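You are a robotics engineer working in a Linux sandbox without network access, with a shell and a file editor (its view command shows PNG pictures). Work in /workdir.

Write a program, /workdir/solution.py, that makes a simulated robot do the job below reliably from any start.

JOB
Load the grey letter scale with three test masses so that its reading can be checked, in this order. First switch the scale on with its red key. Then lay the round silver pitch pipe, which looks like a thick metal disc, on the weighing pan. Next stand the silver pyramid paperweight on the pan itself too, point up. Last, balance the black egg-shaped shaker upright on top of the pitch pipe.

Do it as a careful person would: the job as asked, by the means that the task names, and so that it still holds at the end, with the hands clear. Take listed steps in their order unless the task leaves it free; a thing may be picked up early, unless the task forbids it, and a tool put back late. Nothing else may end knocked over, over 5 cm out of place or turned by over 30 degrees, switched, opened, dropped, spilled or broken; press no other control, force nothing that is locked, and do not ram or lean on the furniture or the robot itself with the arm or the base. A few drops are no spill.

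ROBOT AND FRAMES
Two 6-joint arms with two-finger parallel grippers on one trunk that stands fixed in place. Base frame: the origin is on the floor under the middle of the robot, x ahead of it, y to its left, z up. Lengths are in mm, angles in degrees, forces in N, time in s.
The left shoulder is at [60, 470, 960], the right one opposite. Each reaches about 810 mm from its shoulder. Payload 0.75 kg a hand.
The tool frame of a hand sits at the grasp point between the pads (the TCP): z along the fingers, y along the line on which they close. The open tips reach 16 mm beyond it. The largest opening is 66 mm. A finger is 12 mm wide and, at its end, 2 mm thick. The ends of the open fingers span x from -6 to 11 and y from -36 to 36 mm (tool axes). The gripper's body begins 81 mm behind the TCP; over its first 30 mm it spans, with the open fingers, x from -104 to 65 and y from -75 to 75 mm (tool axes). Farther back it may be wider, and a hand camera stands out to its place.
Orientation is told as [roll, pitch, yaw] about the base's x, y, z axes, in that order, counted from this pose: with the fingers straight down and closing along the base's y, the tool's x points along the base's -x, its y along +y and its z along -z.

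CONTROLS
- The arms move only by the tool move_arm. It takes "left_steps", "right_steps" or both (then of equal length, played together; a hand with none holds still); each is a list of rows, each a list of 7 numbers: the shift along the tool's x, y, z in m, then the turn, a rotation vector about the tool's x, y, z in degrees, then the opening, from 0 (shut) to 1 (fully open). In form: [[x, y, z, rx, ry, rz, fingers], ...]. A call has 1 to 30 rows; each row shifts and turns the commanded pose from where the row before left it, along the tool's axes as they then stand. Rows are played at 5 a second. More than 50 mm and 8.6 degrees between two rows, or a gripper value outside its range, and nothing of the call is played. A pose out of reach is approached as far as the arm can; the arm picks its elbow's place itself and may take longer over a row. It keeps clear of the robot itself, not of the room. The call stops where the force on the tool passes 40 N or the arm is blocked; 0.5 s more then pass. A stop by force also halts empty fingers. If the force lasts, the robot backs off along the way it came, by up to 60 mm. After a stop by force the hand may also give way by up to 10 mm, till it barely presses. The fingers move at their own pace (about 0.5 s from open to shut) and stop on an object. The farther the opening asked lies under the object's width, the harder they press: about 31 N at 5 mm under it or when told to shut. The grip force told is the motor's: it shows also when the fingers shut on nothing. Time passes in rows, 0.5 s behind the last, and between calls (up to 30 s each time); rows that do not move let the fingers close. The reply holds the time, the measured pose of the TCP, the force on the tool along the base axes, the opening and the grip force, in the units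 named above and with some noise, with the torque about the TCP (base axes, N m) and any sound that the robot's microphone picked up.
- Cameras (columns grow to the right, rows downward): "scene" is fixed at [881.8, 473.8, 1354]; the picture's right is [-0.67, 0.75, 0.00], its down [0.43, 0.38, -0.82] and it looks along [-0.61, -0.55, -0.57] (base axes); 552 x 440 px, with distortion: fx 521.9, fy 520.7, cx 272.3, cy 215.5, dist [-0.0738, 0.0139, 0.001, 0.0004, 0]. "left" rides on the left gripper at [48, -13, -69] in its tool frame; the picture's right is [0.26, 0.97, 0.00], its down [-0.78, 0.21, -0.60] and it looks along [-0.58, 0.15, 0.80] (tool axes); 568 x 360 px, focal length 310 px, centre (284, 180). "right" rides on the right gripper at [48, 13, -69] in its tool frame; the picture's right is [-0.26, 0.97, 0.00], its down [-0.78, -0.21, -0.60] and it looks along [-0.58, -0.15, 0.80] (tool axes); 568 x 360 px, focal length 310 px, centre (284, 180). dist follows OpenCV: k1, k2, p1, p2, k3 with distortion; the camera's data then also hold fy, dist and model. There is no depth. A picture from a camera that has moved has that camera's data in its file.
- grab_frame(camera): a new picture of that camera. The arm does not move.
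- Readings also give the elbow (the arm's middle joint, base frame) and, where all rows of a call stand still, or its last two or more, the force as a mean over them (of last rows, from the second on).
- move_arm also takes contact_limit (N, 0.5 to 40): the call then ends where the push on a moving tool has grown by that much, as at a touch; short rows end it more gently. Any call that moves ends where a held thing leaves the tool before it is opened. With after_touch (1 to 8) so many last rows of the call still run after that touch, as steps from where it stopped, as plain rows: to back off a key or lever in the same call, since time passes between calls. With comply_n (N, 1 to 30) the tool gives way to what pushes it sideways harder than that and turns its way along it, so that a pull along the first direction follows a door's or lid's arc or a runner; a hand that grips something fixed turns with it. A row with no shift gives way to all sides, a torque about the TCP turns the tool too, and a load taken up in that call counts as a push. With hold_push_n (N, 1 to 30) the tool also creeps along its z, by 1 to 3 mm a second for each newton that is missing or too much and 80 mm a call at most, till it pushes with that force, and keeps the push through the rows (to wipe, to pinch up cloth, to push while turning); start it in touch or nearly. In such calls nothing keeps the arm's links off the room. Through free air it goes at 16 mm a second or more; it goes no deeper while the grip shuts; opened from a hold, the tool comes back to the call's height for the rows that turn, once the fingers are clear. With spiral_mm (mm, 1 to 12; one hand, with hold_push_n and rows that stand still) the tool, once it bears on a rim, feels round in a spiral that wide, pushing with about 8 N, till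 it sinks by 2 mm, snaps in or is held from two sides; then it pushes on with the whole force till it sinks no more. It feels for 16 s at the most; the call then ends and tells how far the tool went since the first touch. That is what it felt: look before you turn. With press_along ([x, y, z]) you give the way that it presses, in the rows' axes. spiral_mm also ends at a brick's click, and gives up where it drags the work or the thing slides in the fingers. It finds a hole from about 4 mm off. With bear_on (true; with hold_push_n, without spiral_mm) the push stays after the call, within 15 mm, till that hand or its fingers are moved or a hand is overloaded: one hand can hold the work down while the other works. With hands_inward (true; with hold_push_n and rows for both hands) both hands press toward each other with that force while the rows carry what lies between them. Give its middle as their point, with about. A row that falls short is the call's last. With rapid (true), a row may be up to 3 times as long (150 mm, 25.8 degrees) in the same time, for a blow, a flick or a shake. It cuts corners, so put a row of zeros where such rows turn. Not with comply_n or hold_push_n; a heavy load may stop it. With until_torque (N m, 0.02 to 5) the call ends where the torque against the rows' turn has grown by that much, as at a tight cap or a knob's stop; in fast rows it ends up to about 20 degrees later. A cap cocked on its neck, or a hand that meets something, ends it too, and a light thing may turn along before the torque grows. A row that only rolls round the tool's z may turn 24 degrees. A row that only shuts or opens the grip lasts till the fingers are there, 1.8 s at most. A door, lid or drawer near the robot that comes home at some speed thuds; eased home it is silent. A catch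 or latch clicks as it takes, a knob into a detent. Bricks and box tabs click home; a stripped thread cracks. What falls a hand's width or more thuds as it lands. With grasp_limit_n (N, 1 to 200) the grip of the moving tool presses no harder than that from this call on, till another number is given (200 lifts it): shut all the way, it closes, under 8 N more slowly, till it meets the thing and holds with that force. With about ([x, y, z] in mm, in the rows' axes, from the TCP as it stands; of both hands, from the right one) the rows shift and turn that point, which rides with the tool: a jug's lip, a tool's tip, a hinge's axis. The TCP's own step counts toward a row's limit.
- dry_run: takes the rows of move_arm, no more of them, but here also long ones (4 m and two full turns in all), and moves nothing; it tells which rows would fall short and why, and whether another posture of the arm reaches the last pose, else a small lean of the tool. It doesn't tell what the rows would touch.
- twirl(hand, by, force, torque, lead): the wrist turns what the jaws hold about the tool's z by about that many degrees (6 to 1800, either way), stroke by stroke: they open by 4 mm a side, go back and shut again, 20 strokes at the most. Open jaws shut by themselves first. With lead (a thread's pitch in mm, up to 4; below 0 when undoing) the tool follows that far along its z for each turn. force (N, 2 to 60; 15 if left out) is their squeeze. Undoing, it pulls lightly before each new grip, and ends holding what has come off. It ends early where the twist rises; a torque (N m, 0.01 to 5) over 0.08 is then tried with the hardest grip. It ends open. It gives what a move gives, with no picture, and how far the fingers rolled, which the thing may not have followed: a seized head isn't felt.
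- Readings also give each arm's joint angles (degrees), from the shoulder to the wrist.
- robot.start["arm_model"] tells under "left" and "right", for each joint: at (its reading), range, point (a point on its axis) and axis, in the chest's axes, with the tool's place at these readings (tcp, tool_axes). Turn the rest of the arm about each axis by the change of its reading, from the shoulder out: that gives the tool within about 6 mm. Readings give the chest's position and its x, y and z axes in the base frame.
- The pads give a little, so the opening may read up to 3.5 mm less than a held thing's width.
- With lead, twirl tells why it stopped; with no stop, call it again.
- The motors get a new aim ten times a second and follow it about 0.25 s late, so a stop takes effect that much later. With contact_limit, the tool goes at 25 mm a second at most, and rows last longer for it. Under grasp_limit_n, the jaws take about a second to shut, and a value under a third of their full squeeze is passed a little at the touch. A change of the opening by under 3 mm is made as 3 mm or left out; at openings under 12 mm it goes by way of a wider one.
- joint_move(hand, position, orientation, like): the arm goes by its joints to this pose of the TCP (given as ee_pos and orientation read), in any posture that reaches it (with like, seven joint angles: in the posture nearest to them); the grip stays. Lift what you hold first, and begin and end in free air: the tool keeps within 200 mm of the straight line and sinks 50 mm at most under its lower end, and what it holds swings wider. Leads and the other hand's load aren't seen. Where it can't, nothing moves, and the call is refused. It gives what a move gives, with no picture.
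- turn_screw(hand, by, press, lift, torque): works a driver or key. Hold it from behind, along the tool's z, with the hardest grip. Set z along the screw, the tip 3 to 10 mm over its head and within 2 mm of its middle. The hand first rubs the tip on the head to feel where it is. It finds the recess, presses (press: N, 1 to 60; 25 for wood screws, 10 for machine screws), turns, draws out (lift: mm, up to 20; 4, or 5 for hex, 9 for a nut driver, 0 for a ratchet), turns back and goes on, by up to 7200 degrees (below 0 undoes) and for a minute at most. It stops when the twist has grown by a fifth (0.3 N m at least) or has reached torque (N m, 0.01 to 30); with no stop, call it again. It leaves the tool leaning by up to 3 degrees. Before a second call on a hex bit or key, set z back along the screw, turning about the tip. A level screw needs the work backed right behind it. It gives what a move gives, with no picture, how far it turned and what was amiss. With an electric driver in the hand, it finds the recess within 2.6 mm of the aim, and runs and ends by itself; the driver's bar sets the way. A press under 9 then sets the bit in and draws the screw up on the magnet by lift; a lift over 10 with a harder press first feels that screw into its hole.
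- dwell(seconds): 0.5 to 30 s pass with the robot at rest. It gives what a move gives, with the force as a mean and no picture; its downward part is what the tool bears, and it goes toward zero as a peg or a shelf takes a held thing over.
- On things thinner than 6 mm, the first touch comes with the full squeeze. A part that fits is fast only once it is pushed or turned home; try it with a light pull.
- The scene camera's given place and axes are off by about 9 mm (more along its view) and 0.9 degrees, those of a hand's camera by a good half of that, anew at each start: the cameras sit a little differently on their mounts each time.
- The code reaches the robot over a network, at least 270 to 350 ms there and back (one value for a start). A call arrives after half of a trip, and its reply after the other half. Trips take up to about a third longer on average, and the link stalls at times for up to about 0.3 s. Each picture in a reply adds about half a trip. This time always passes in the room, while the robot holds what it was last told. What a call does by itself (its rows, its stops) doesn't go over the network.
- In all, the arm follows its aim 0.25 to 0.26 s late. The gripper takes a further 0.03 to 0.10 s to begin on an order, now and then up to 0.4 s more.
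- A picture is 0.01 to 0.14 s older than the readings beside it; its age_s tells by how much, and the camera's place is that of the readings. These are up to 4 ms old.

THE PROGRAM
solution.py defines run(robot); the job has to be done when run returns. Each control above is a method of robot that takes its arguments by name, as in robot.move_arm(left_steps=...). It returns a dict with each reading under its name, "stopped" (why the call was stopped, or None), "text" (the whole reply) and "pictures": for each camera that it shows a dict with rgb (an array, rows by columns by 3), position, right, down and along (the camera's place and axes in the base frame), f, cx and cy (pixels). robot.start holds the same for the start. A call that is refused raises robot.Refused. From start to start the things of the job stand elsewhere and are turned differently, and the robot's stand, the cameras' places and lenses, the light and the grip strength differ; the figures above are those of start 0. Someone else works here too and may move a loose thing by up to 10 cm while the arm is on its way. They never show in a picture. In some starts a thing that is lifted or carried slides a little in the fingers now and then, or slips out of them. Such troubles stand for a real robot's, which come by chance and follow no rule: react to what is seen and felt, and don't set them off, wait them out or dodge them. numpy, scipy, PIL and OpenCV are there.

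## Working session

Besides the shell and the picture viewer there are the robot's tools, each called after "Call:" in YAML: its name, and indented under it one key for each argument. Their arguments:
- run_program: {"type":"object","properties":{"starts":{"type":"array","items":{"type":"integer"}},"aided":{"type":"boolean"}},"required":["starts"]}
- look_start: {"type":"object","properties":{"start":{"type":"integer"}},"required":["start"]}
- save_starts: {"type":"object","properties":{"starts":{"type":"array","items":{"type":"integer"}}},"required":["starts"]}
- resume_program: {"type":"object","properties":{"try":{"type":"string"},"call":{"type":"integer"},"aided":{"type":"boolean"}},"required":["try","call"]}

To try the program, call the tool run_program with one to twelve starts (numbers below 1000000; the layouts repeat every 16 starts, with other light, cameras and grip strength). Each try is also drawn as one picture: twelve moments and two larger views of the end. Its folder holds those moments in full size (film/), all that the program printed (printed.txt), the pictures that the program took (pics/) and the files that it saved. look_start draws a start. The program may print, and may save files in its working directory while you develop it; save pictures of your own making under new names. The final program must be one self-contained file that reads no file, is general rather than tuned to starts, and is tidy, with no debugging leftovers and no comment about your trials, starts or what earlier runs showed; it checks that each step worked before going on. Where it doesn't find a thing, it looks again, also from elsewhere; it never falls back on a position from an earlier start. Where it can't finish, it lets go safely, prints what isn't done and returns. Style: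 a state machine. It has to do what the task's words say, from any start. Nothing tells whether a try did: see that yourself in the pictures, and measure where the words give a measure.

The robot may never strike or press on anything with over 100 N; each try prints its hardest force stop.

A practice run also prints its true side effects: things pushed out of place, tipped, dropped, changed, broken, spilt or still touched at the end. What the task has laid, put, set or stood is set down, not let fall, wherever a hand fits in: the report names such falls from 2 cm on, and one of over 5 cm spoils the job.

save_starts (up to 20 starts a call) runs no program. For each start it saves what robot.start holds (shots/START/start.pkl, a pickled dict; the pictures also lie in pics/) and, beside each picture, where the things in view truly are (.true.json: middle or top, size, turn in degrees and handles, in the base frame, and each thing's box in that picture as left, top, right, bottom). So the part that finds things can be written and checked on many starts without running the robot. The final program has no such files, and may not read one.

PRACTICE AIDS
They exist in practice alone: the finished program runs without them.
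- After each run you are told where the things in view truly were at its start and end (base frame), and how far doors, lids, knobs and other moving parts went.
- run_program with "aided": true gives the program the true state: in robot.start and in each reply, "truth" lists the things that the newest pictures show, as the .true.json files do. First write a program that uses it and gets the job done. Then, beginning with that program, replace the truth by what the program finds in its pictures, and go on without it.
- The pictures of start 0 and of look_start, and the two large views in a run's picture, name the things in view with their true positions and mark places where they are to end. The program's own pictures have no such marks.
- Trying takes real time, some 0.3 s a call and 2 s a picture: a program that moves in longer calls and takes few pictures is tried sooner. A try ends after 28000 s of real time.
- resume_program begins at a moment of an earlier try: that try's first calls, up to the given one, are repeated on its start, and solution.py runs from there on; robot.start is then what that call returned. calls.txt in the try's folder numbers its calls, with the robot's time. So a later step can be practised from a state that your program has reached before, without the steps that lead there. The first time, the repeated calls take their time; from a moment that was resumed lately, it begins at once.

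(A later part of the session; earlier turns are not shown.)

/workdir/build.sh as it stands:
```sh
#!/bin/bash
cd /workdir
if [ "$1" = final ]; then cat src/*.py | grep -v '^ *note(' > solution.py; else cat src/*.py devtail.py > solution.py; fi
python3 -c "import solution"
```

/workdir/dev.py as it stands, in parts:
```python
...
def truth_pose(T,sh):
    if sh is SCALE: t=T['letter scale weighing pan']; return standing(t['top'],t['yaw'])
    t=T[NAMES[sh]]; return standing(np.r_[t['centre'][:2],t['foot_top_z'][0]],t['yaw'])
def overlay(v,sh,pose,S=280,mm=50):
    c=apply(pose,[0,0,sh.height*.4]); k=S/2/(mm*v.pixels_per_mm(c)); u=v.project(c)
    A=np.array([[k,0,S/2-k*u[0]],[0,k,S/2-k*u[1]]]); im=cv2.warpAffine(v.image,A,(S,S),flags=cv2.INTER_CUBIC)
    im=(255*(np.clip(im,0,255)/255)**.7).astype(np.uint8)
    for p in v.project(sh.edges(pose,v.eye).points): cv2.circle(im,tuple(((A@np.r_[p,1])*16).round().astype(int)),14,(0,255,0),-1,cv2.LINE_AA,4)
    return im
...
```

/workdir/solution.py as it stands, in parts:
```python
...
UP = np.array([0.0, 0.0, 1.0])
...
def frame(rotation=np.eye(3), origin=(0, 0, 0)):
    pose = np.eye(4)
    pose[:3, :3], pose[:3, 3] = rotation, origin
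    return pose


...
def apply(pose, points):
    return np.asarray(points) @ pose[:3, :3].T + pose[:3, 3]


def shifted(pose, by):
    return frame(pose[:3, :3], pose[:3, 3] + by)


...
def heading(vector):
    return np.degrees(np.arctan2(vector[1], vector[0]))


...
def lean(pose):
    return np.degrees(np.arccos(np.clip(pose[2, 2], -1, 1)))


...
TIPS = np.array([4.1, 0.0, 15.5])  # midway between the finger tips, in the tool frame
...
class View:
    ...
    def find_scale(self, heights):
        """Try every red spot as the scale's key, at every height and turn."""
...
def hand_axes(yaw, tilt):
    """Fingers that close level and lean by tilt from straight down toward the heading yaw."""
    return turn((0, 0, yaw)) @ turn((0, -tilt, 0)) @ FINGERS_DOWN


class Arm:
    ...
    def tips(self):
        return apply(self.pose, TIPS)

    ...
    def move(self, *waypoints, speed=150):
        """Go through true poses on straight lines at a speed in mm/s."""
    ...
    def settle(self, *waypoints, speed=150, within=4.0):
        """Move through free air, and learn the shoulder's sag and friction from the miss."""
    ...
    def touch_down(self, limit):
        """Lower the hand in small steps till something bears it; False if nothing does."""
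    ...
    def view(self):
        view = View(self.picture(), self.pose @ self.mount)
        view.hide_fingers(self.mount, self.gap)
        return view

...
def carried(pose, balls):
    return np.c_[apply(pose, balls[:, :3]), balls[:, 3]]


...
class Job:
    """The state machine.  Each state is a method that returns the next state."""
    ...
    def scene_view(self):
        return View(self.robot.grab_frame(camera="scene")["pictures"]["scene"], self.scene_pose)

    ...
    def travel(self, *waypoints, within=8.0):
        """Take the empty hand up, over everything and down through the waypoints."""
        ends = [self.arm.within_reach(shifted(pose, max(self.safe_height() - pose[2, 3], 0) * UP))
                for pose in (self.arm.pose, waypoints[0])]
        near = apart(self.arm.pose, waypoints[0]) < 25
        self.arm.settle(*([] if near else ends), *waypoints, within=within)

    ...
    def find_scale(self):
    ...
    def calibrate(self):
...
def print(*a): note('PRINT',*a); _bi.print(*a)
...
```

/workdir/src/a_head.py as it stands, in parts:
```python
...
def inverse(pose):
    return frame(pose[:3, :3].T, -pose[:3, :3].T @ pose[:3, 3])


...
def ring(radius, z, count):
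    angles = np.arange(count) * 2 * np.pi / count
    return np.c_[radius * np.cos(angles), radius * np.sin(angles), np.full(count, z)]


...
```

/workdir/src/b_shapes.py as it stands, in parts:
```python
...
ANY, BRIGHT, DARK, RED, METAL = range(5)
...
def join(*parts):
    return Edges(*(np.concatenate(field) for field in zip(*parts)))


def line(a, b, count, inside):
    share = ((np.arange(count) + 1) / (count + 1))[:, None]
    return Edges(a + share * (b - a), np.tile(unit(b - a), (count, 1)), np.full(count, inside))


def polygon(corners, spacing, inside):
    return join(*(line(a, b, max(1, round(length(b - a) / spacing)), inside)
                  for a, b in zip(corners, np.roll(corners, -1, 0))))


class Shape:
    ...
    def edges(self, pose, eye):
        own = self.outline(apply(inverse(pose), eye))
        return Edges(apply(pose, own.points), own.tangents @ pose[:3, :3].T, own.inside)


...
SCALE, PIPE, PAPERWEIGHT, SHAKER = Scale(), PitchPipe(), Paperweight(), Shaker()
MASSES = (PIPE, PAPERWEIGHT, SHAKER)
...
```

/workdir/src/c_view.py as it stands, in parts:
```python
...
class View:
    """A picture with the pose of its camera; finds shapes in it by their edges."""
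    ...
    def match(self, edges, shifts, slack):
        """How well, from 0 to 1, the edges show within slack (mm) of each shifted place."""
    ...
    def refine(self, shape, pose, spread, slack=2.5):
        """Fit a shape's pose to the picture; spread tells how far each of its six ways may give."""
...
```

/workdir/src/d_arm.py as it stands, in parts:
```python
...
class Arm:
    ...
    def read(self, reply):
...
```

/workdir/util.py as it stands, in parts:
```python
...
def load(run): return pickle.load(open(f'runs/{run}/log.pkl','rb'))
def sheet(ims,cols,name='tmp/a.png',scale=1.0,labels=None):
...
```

View /workdir/tmp/a.png

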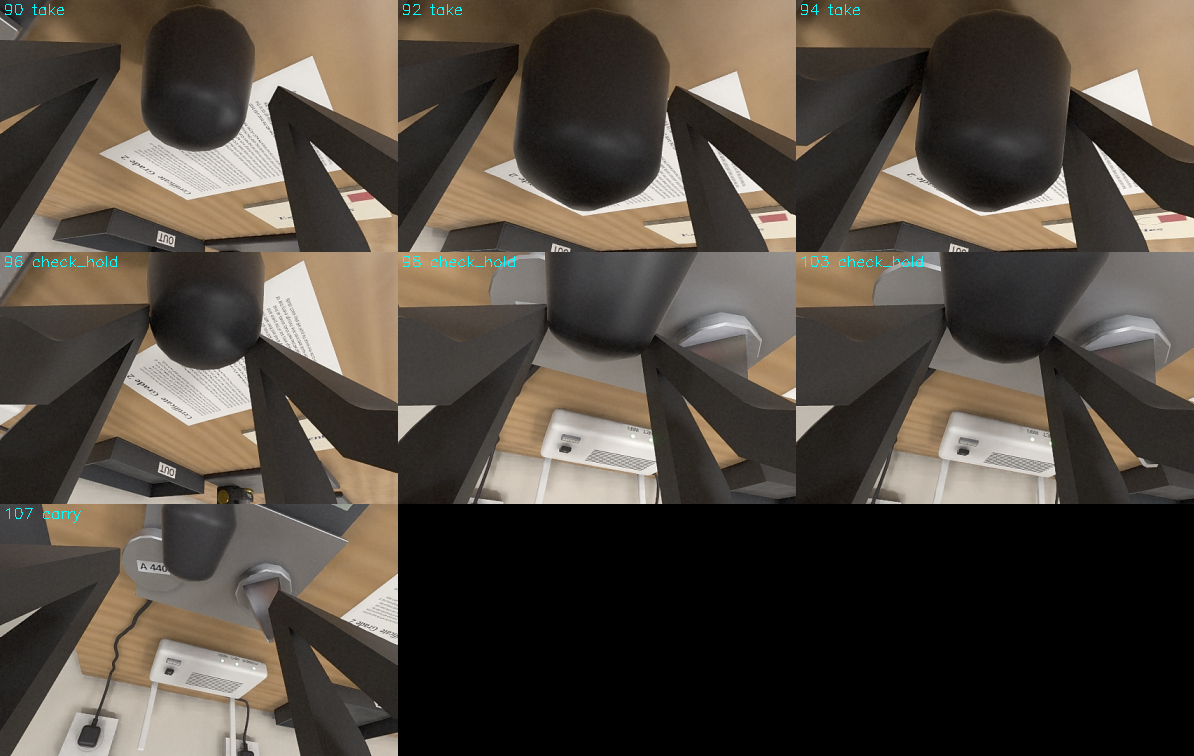

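```bash
cd /workdir && cat > exp_lean.py <<'E'
def _exp(self):
    self.find_scale(); self.calibrate(); arm=self.arm
    p=np.array([750.,-230,self.desk]); yaw=heading(p-arm.shoulder)
    for t in (48,55,62,70,80):
        axes=hand_axes(yaw,t); pose=frame(axes,p-axes@TIPS)
        b=carried(pose,self.planner.hand); low=self.desk-(b[:,2]-b[:,3]).min()
        top=shifted(pose,(low+25)*UP)
        if t==48: self.travel(top)
        else: arm.settle(shifted(top,20*UP),top)
        arm.touch_down(70)
        P=arm.pose; cam=(P@arm.mount)[:3,3]; b=carried(P,self.planner.hand)
        print(t,'tilt %.1f tips %.1f lens %.1f model low %.1f wrist %.1f'%(180-lean(P),arm.tips[2]-self.desk,cam[2]-self.desk,(b[:,2]-b[:,3]).min()-self.desk,apply(P,arm.wrist)[2]-self.desk))
        arm.view(); self.scene_view()
        arm.move(shifted(arm.pose,50*UP))
    print(arm.mount[:3,3])
Job.run=_exp
E
./build.sh && cat exp_lean.py >> solution.py
```

```text
(no output)
```

Call:
run_program:
  starts: [7]
  aided: true

```text
start 7: the program ran to its end; ended at 112 s after 74 calls; force stops 0; side effects: none; picture: runs/010_start7/film.png
truly, at the start (base frame, mm): letter scale power key middle [383.0, -213.0, 822.0], slid to -0.0 (shut 0.0, open 3.0); pitch pipe middle [278.0, -223.0, 806.0], turned -19.0 degrees; letter scale weighing pan top [416.0, -308.0, 831.0], turned 179.0 degrees; pyramid paperweight middle [558.0, -408.0, 834.0], turned -56.0 degrees; tall hand shaker middle [549.0, -138.0, 832.0], turned 89.0 degrees; letter scale pan middle [416.0, -308.0, 829.0], slid to -0.0 (shut -1.0, open 6.0); internet router pairing key middle [401.0, -500.0, 832.0], slid to -0.0 (shut 0.0, open 3.0); internet router power switch middle [400.0, -533.0, 835.0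], turned to 24.0 degrees (shut 0.0, open 24.0); internet router right aerial middle [383.0, -607.0, 880.0], turned to 0.0 degrees (shut 0.0, open 80.0); letter scale middle [416.0, -283.0, 809.0], turned 179.0 degrees; letter scale tare key middle [355.0, -212.0, 822.0], slid to -0.0 (shut 0.0, open 3.0); letter scale cord middle [305.0, -557.0, 815.0]; internet router middle [470.0, -545.0, 814.0], turned 179.0 degrees; letter scale plug middle [286.0, -685.0, 928.0], turned 179.0 degrees; internet router left aerial middle [553.0, -611.0, 880.0], turned to 0.0 degrees (shut 0.0, open 80.0); internet router cord middle [557.0, -660.0, 820.0]
truly, at the end (base frame, mm): letter scale power key middle [383.0, -213.0, 822.0], slid to -0.0 (shut 0.0, open 3.0); pitch pipe middle [278.0, -223.0, 806.0], turned -19.0 degrees; pyramid paperweight middle [558.0, -408.0, 834.0], turned -56.0 degrees; tall hand shaker middle [549.0, -138.0, 832.0], turned 89.0 degrees; certificate middle [677.0, -259.0, 799.0], its own corners [[754.0, -157.0, 799.0], [607.0, -152.0, 799.0], [600.0, -362.0, 800.0], [748.0, -367.0, 799.0]], 100% lying open; outgoing letter middle [858.0, -224.0, 801.0], turned 91.0 degrees; counter right top drawer middle [561.0, -280.0, 619.0], slid to 0.0 (shut 0.0, open 360.0); letter scale middle [416.0, -283.0, 809.0], turned 179.0 degrees; letter scale pan middle [416.0, -308.0, 829.0], slid to -0.0 (shut -1.0, open 6.0); seal press middle [1054.0, -374.0, 829.0], turned 179.0 degrees; seal press lever middle [1053.0, -426.0, 894.0], turned to -0.0 degrees (shut 0.0, open 20.0); letter scale tare key middle [355.0, -212.0, 822.0], slid to -0.0 (shut 0.0, open 3.0); letter tray middle [848.0, -604.0, 818.0], turned 179.0 degrees; internet router middle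 [470.0, -545.0, 814.0], turned 179.0 degrees; internet router left aerial middle [553.0, -611.0, 880.0], turned to 0.0 degrees (shut 0.0, open 80.0); internet router pairing key middle [401.0, -500.0, 832.0], slid to -0.0 (shut 0.0, open 3.0)
truly, parts that move: letter scale power key slides from 0 (shut) to 3 (open) mm: -0 at the start, -0 to -0 on the way, -0 at the end; letter scale pan slides from -1 (shut) to 6 (open) mm: -0 at the start, -0 to -0 on the way, -0 at the end; internet router pairing key slides from 0 (shut) to 3 (open) mm: -0 at the start, -0 to -0 on the way, -0 at the end; internet router power switch turns from 0 (shut) to 24 (open) degrees: 24 at the start, 24 to 24 on the way, 24 at the end; internet router right aerial turns from 0 (shut) to 80 (open) degrees: 0 at the start, 0 to 0 on the way, 0 at the end; letter scale tare key slides from 0 (shut) to 3 (open) mm: -0 at the start, -0 to -0 on the way, -0 at the end; internet router left aerial turns from 0 (shut) to 80 (open) degrees: 0 at the start, 0 to 0 on the way, 0 at the end; counter right top drawer slides from 0 (shut) to 360 (open) mm: 0 at the start, 0 to 0 on the way, 0 at the end
48 tilt 47.3 tips 23.1 lens 53.9 model low 20.5 wrist 172.1
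55 tilt 55.0 tips 7.2 lens 25.7 model low 4.2 wrist 133.9
62 tilt 61.6 tips 32.9 lens 40.8 model low 20.6 wrist 139.1
70 tilt 68.9 tips 45.0 lens 40.8 model low 19.4 wrist 126.5
80 tilt 80.8 tips 45.6 lens 22.1 model low -1.2 wrist 84.3
[ 42.   14.2 -71.1]
```

```bash
cd /workdir && cat runs/010_start7/notes.txt | tail -n +11| tr '\n' ';' | sed 's/\[[0-9]*\] sunk//g; s/  */ /g'; python3 - <<'E'
import pickle,numpy as np
np.set_printoptions(linewidth=200,suppress=True,precision=2)
d=pickle.load(open('runs/010_start7/log.pkl','rb'))
print()
for i,(n,k,r,st) in enumerate(d['log']):
    if 16<=i<=42 and 'right_ee_pos' in r:
        print(i,r['right_ee_pos'],st['cmd'][:3,3],r['right_joint angles'][1::2], st['drift'][[1,2,4]], '%.2f %.2f'%(st['sag'][1], st['fr'][1]))
E
```

```text
 0.02 -3.38; -0.13 -1.97;[21] PRINT 48 tilt 47.3 tips 23.1 lens 53.9 model low 20.5 wrist 172.1; 2.50 5.38; 2.61 5.45; 2.50 5.49; 3.43 5.67; 2.93 5.64; 3.52 5.87; 2.40 6.00; 2.41 5.71; 0.45 8.01; 0.07 8.57;[36] PRINT 55 tilt 55.0 tips 7.2 lens 25.7 model low 4.2 wrist 133.9; 0.03 -4.94; -0.54 -3.15;[45] PRINT 62 tilt 61.6 tips 32.9 lens 40.8 model low 20.6 wrist 139.1; -0.02 -8.17; -0.12 -5.59;[54] PRINT 70 tilt 68.9 tips 45.0 lens 40.8 model low 19.4 wrist 126.5; 2.08 6.73; 1.50 7.08; 2.59 7.07; 1.80 6.89; 3.44 7.52; 1.77 7.50; 2.21 7.75; 3.11 7.86; 2.61 7.87; 2.81 8.02; 2.00 8.51; 1.57 8.71; -0.80 9.08;[72] PRINT 80 tilt 80.8 tips 45.6 lens 22.1 model low -1.2 wrist 84.3;[75] PRINT [ 42. 14.2 -71.1];
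16 [739.5, -231.8, 834.1] [ 743.12 -232.43  843.69] [58.6, 50.7, 22.1] [ 1.  1. -1.] -1.07 0.91
17 [739.8, -231.4, 837.0] [ 747.04 -227.63  873.75] [58.6, 50.0, 23.2] [-1. -1.  1.] -1.42 0.72
18 [739.8, -231.3, 837.0] [ 747.04 -227.63  871.25] [58.6, 50.0, 23.2] [-1. -1.  1.] -1.64 0.84
19 [739.9, -231.3, 837.1] [ 747.04 -227.63  868.75] [58.6, 50.0, 23.1] [-1. -1.  1.] -1.64 0.84
20 [740.2, -231.2, 837.7] [ 747.04 -227.63  873.86] [58.6, 49.9, 23.2] [-1. -1.  1.] -1.64 0.84
23 [738.2, -232.0, 877.3] [ 743.53 -228.24  923.65] [54.9, 48.9, 28.7] [-1. -1.  1.] -1.64 0.84
24 [739.9, -232.7, 843.4] [ 741.13 -230.15  851.19] [55.7, 58.9, 9.2] [ 1.  1. -1.] -1.64 0.84
25 [739.1, -232.3, 840.9] [ 741.13 -230.15  848.69] [55.9, 59.1, 8.9] [ 1.  1. -1.] -1.56 0.89
26 [738.9, -232.3, 838.3] [ 741.13 -230.15  846.19] [56.1, 59.1, 8.7] [ 1.  1. -1.] -1.56 0.89
27 [739.1, -232.3, 835.8] [ 741.13 -230.15  843.69] [56.4, 59.1, 8.4] [ 1.  1. -1.] -1.56 0.89
28 [738.5, -232.3, 832.4] [ 741.13 -230.15  841.19] [56.7, 59.1, 8.3] [ 1.  1. -1.] -1.56 0.89
29 [738.4, -232.5, 829.5] [ 741.13 -230.15  838.69] [57.0, 59.1, 8.0] [ 1.  1. -1.] -1.56 0.89
30 [737.9, -232.7, 826.0] [ 741.13 -230.15  836.19] [57.3, 59.1, 7.9] [ 1.  1. -1.] -1.56 0.89
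31 [737.9, -232.3, 823.6] [ 741.13 -230.15  833.69] [57.6, 59.1, 7.6] [ 1.  1. -1.] -1.56 0.89
32 [737.6, -232.6, 821.2] [ 741.13 -230.15  831.19] [57.8, 59.1, 7.3] [ 1.  1. -1.] -1.56 0.89
33 [738.8, -232.1, 820.7] [ 741.13 -230.15  828.69] [58.1, 58.8, 7.2] [ 1.  1. -1.] -1.56 0.89
34 [739.3, -231.9, 820.6] [ 741.13 -230.15  826.19] [58.2, 58.7, 6.9] [ 1.  1. -1.] -1.56 0.89
35 [739.3, -232.0, 820.7] [ 741.13 -230.15  830.68] [58.2, 58.7, 7.0] [ 1.  1. -1.] -1.56 0.89
38 [737.5, -230.0, 861.2] [ 743.06 -226.96  906.09] [53.8, 58.4, 12.8] [-1. -1.  1.] -1.56 0.89
39 [742.3, -234.8, 858.4] [ 744.41 -236.33  865.56] [54.1, 64.1, -2.1] [ 1. -1. -1.] -1.56 0.89
40 [738.4, -235.9, 845.4] [ 739.83 -237.07  851.79] [54.7, 64.9, -2.2] [ 1.  1. -1.] -1.21 1.08
41 [738.3, -235.9, 845.2] [ 744.6  -235.16  883.11] [54.7, 64.9, -2.1] [-1.    0.16 -1.  ] -1.43 0.96
42 [738.3, -235.9, 845.2] [ 744.6  -235.16  880.61] [54.7, 64.9, -2.1] [-1.    0.16 -1.  ] -1.66 1.08
```

```bash
cd /workdir && python3 - <<'E'
from util import *
ims=[];lab=[]
for r in ('009_start0','009_start6','009_start10'):
    d=load(r)
    for v in d['views']:
        if v['by'][1] in('read_display','switch_on'): ims.append(v['pic']['rgb']); lab.append(r+' %d'%v['call'])
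d=load('009_start10')
for v in [v for v in d['views'] if v['by'][0]=='calibrate'][2:]: ims.append(v['pic']['rgb']); lab.append('cal')
sheet(ims,4,scale=.65,labels=lab)
E
```

```text
(no output)
```

View /workdir/tmp/a.png

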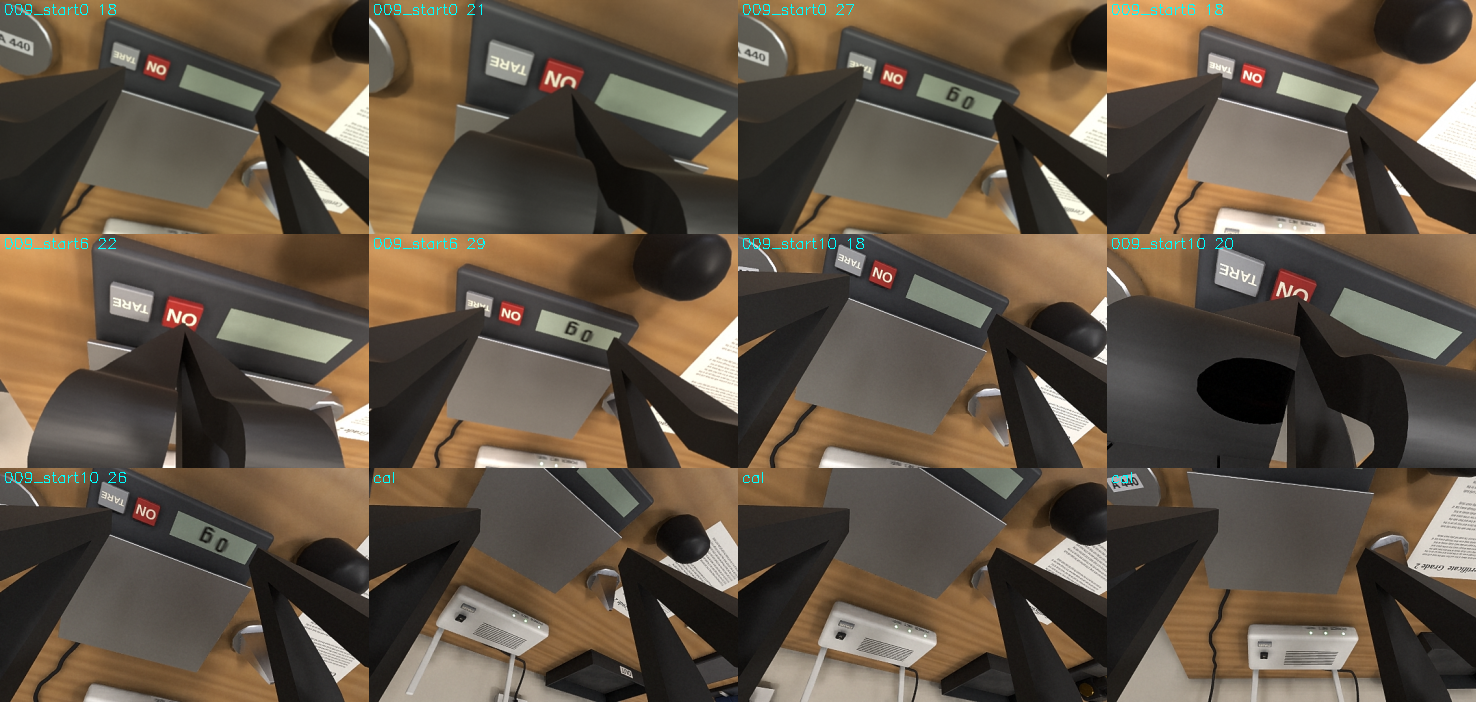

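```bash
cd /workdir && cat >> dev.py <<'E'
def logged(v):
    w=View(v['pic'],v['pose']); w.free=v['free'].astype(np.float32); return w
BYNAME={s.name:s for s in MASSES}
def to_mine(d):
    T={t['name']:t for t in d['log'][0][2]['truth']}
    return d['scale']@inverse(truth_pose(T,SCALE))
E
cat > tmp/k.py <<'E'
exec(open('dev.py').read())
ims=[];lab=[]
for r in ('008_start7','009_start0','009_start8','009_start10'):
    d=load(r); M=to_mine(d)
    for name in ('pitch pipe','paperweight'):
        V=[v for v in d['views'] if v['mass']==name and 'dist' not in v['pic']]
        sh=BYNAME[name]
        for v in (V[0],V[1],V[-1]):
            w=logged(v); P=M@truth_pose(v['truth'],sh)
            f=w.refine(sh,P,(5,5,.01,.01,.01,5),3)
            e=sh.edges(f.pose,w.eye); m=w.match(e,np.zeros((1,3)),1.5)[0]
            ims.append(overlay(w,sh,f.pose,S=270,mm=48)); lab.append('%.2f m%.2f x%.2f %s'%(f.score,m,f.score**2/m,(f.pose-P)[:2,3].round(1)))
sheet(ims,6,labels=lab)
E
OMP_NUM_THREADS=1 PYTHONPATH=. python3 tmp/k.py
```

```text
Traceback (most recent call last):
  File "/workdir/tmp/k.py", line 1, in <module>
    exec(open('dev.py').read())
    ~~~~^^^^^^^^^^^^^^^^^^^^^^^
  File "<string>", line 2, in <module>
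  File "/workdir/util.py", line 1, in <module>
    import pickle,cv2,numpy as np
ModuleNotFoundError: No module named 'cv2'
```

View /workdir/tmp/a.png

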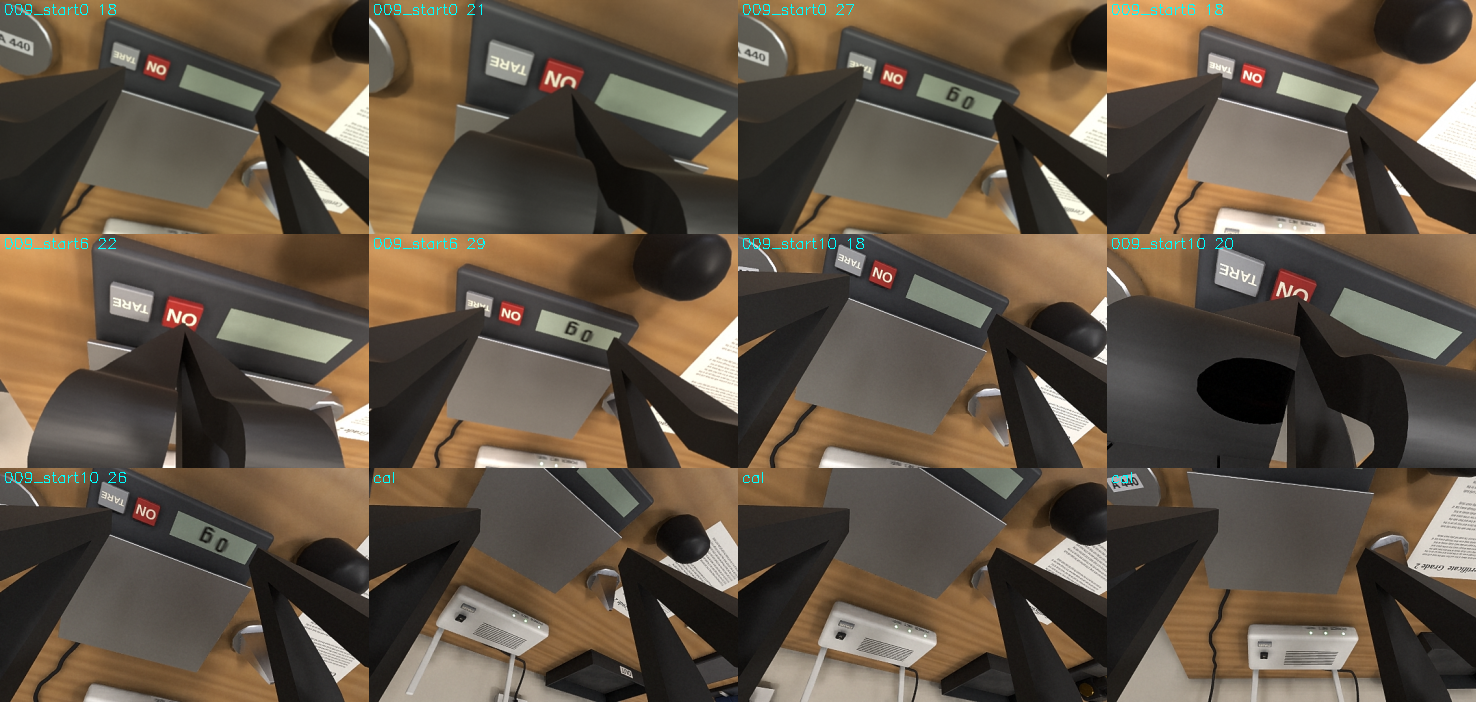

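```bash
cd /workdir && OMP_NUM_THREADS=1 python3 - < tmp/k.py
```

```text
(no output)
```

View /workdir/tmp/a.png

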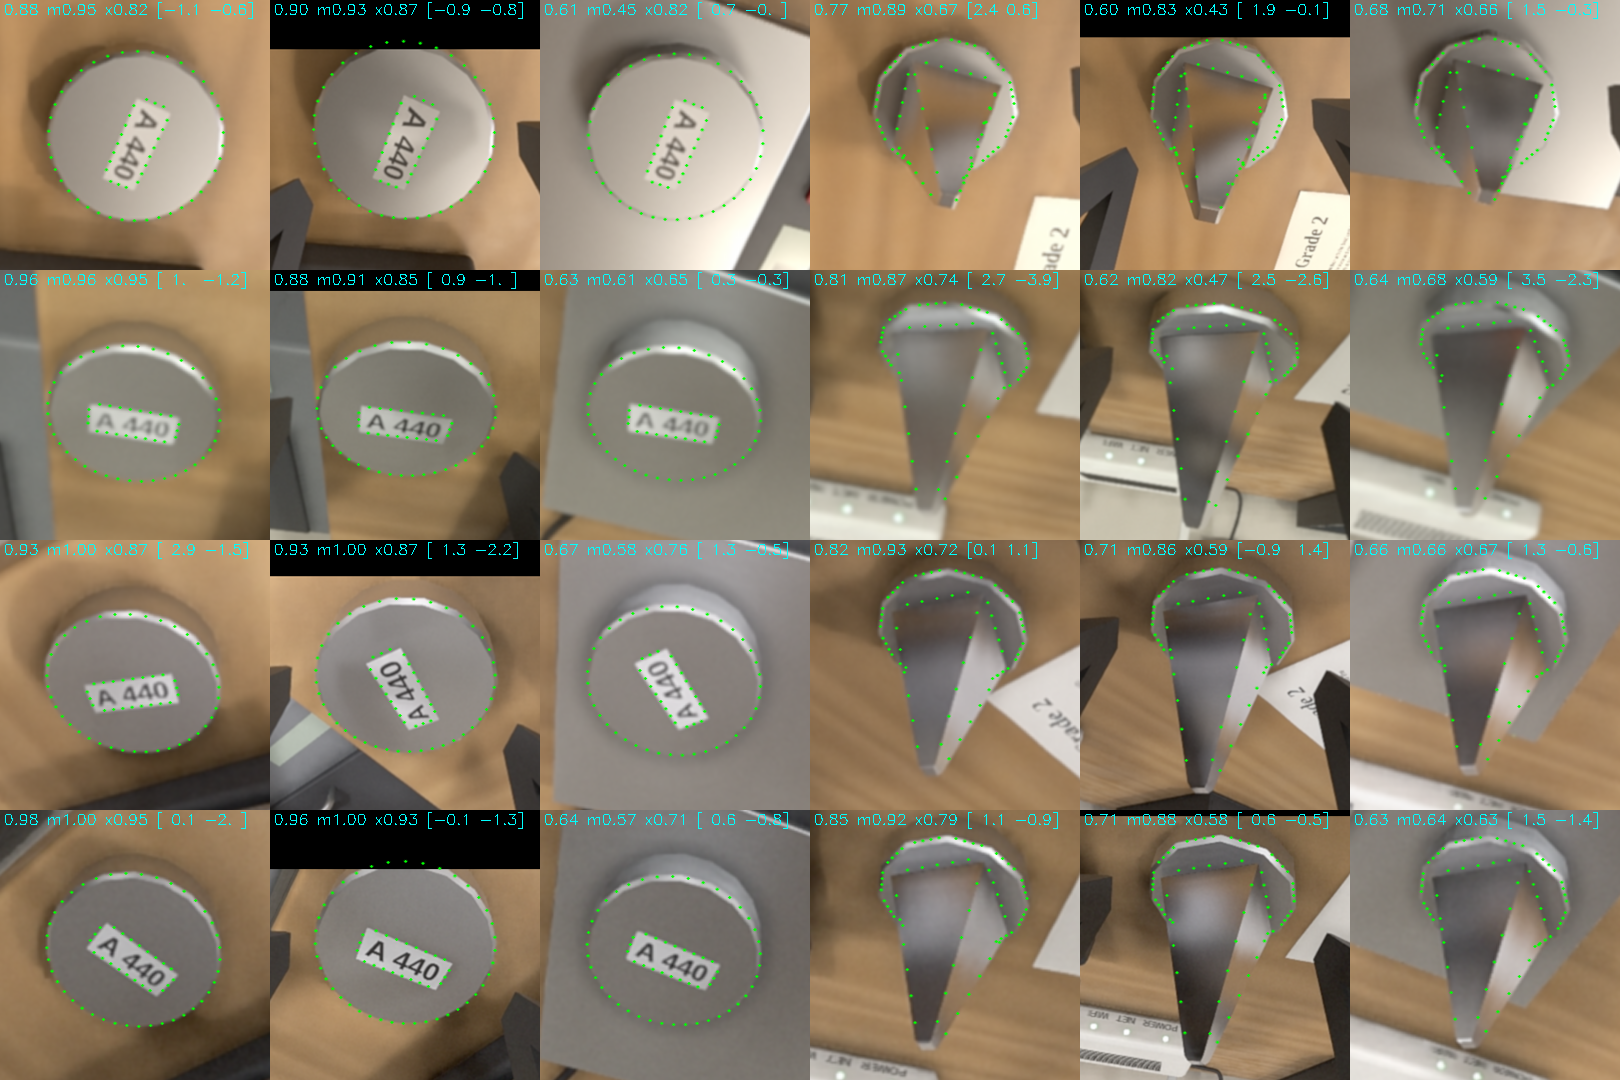

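```bash
cd /workdir && cat > tmp/k.py <<'E'
exec(open('dev.py').read())
D=[];E=[]
for r in ('008_start7','009_start0','009_start8','009_start10'):
    d=load(r); M=to_mine(d)
    V=[v for v in d['views'] if v['mass']=='paperweight' and 'dist' not in v['pic']]
    for v in (V[0],V[1],V[2],V[-1]): D.append([logged(v),M@truth_pose(v['truth'],PAPERWEIGHT)])
    V=[v for v in d['views'] if v['mass']=='shaker' and 'dist' not in v['pic']]
    for v in (V[0],V[1],V[2]): E.append([logged(v),M@truth_pose(v['truth'],SHAKER)])
def setp(p):
    r,z,sr,sz,tr=p
    PAPERWEIGHT.all_edges=join(polygon(ring(r,z,12),4,METAL),polygon(ring(sr,sz,4),7,ANY),*(line(a,b,6,ANY) for a,b in zip(ring(sr,sz,4),ring(tr,72,4))))
def sets(p):
    SHAKER.skin=np.vstack([ring(r,z,32) for r,z in ((p[0],0),(p[1],p[2]),(p[3],p[4]),(p[5],p[6]),(.5,68))])
for sh,D,setf,p in ((PAPERWEIGHT,D,setp,np.array([27.8,9.5,24,10.5,2.8])),(SHAKER,E,sets,np.array([16,27.2,21.5,19.5,56,11,65]))):
    def sc(p,keep=False):
        setf(p); F=[w.refine(sh,P,(5,5,.01,.01,.01,5),2.5) for w,P in D]
        if keep:
            for e,f in zip(D,F): e[1]=f.pose
        return np.array([f.score for f in F])
    best=sc(p,True).mean()
    for step in (1,1,.5,.3):
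        for i in range(len(p)):
            for s in (step,-step):
                q=p.copy(); q[i]+=s; b=sc(q).mean()
                if b>best: best,p=b,q; break
        S=sc(p,True); best=S.mean()
    print(p,best,S)
E
OMP_NUM_THREADS=1 python3 - < tmp/k.py
```

```text
[28.8  7.5 24.7 10.   3.3] 0.8334105190327075 [0.91 0.86 0.89 0.73 0.86 0.87 0.75 0.77 0.87 0.86 0.85 0.76 0.89 0.86 0.85 0.75]
[15.2 27.2 19.8 20.  57.8  9.7 64. ] 0.8447410064890278 [0.93 0.79 0.77 0.92 0.91 0.81 0.77 0.77 0.76 0.92 0.9  0.91]
```

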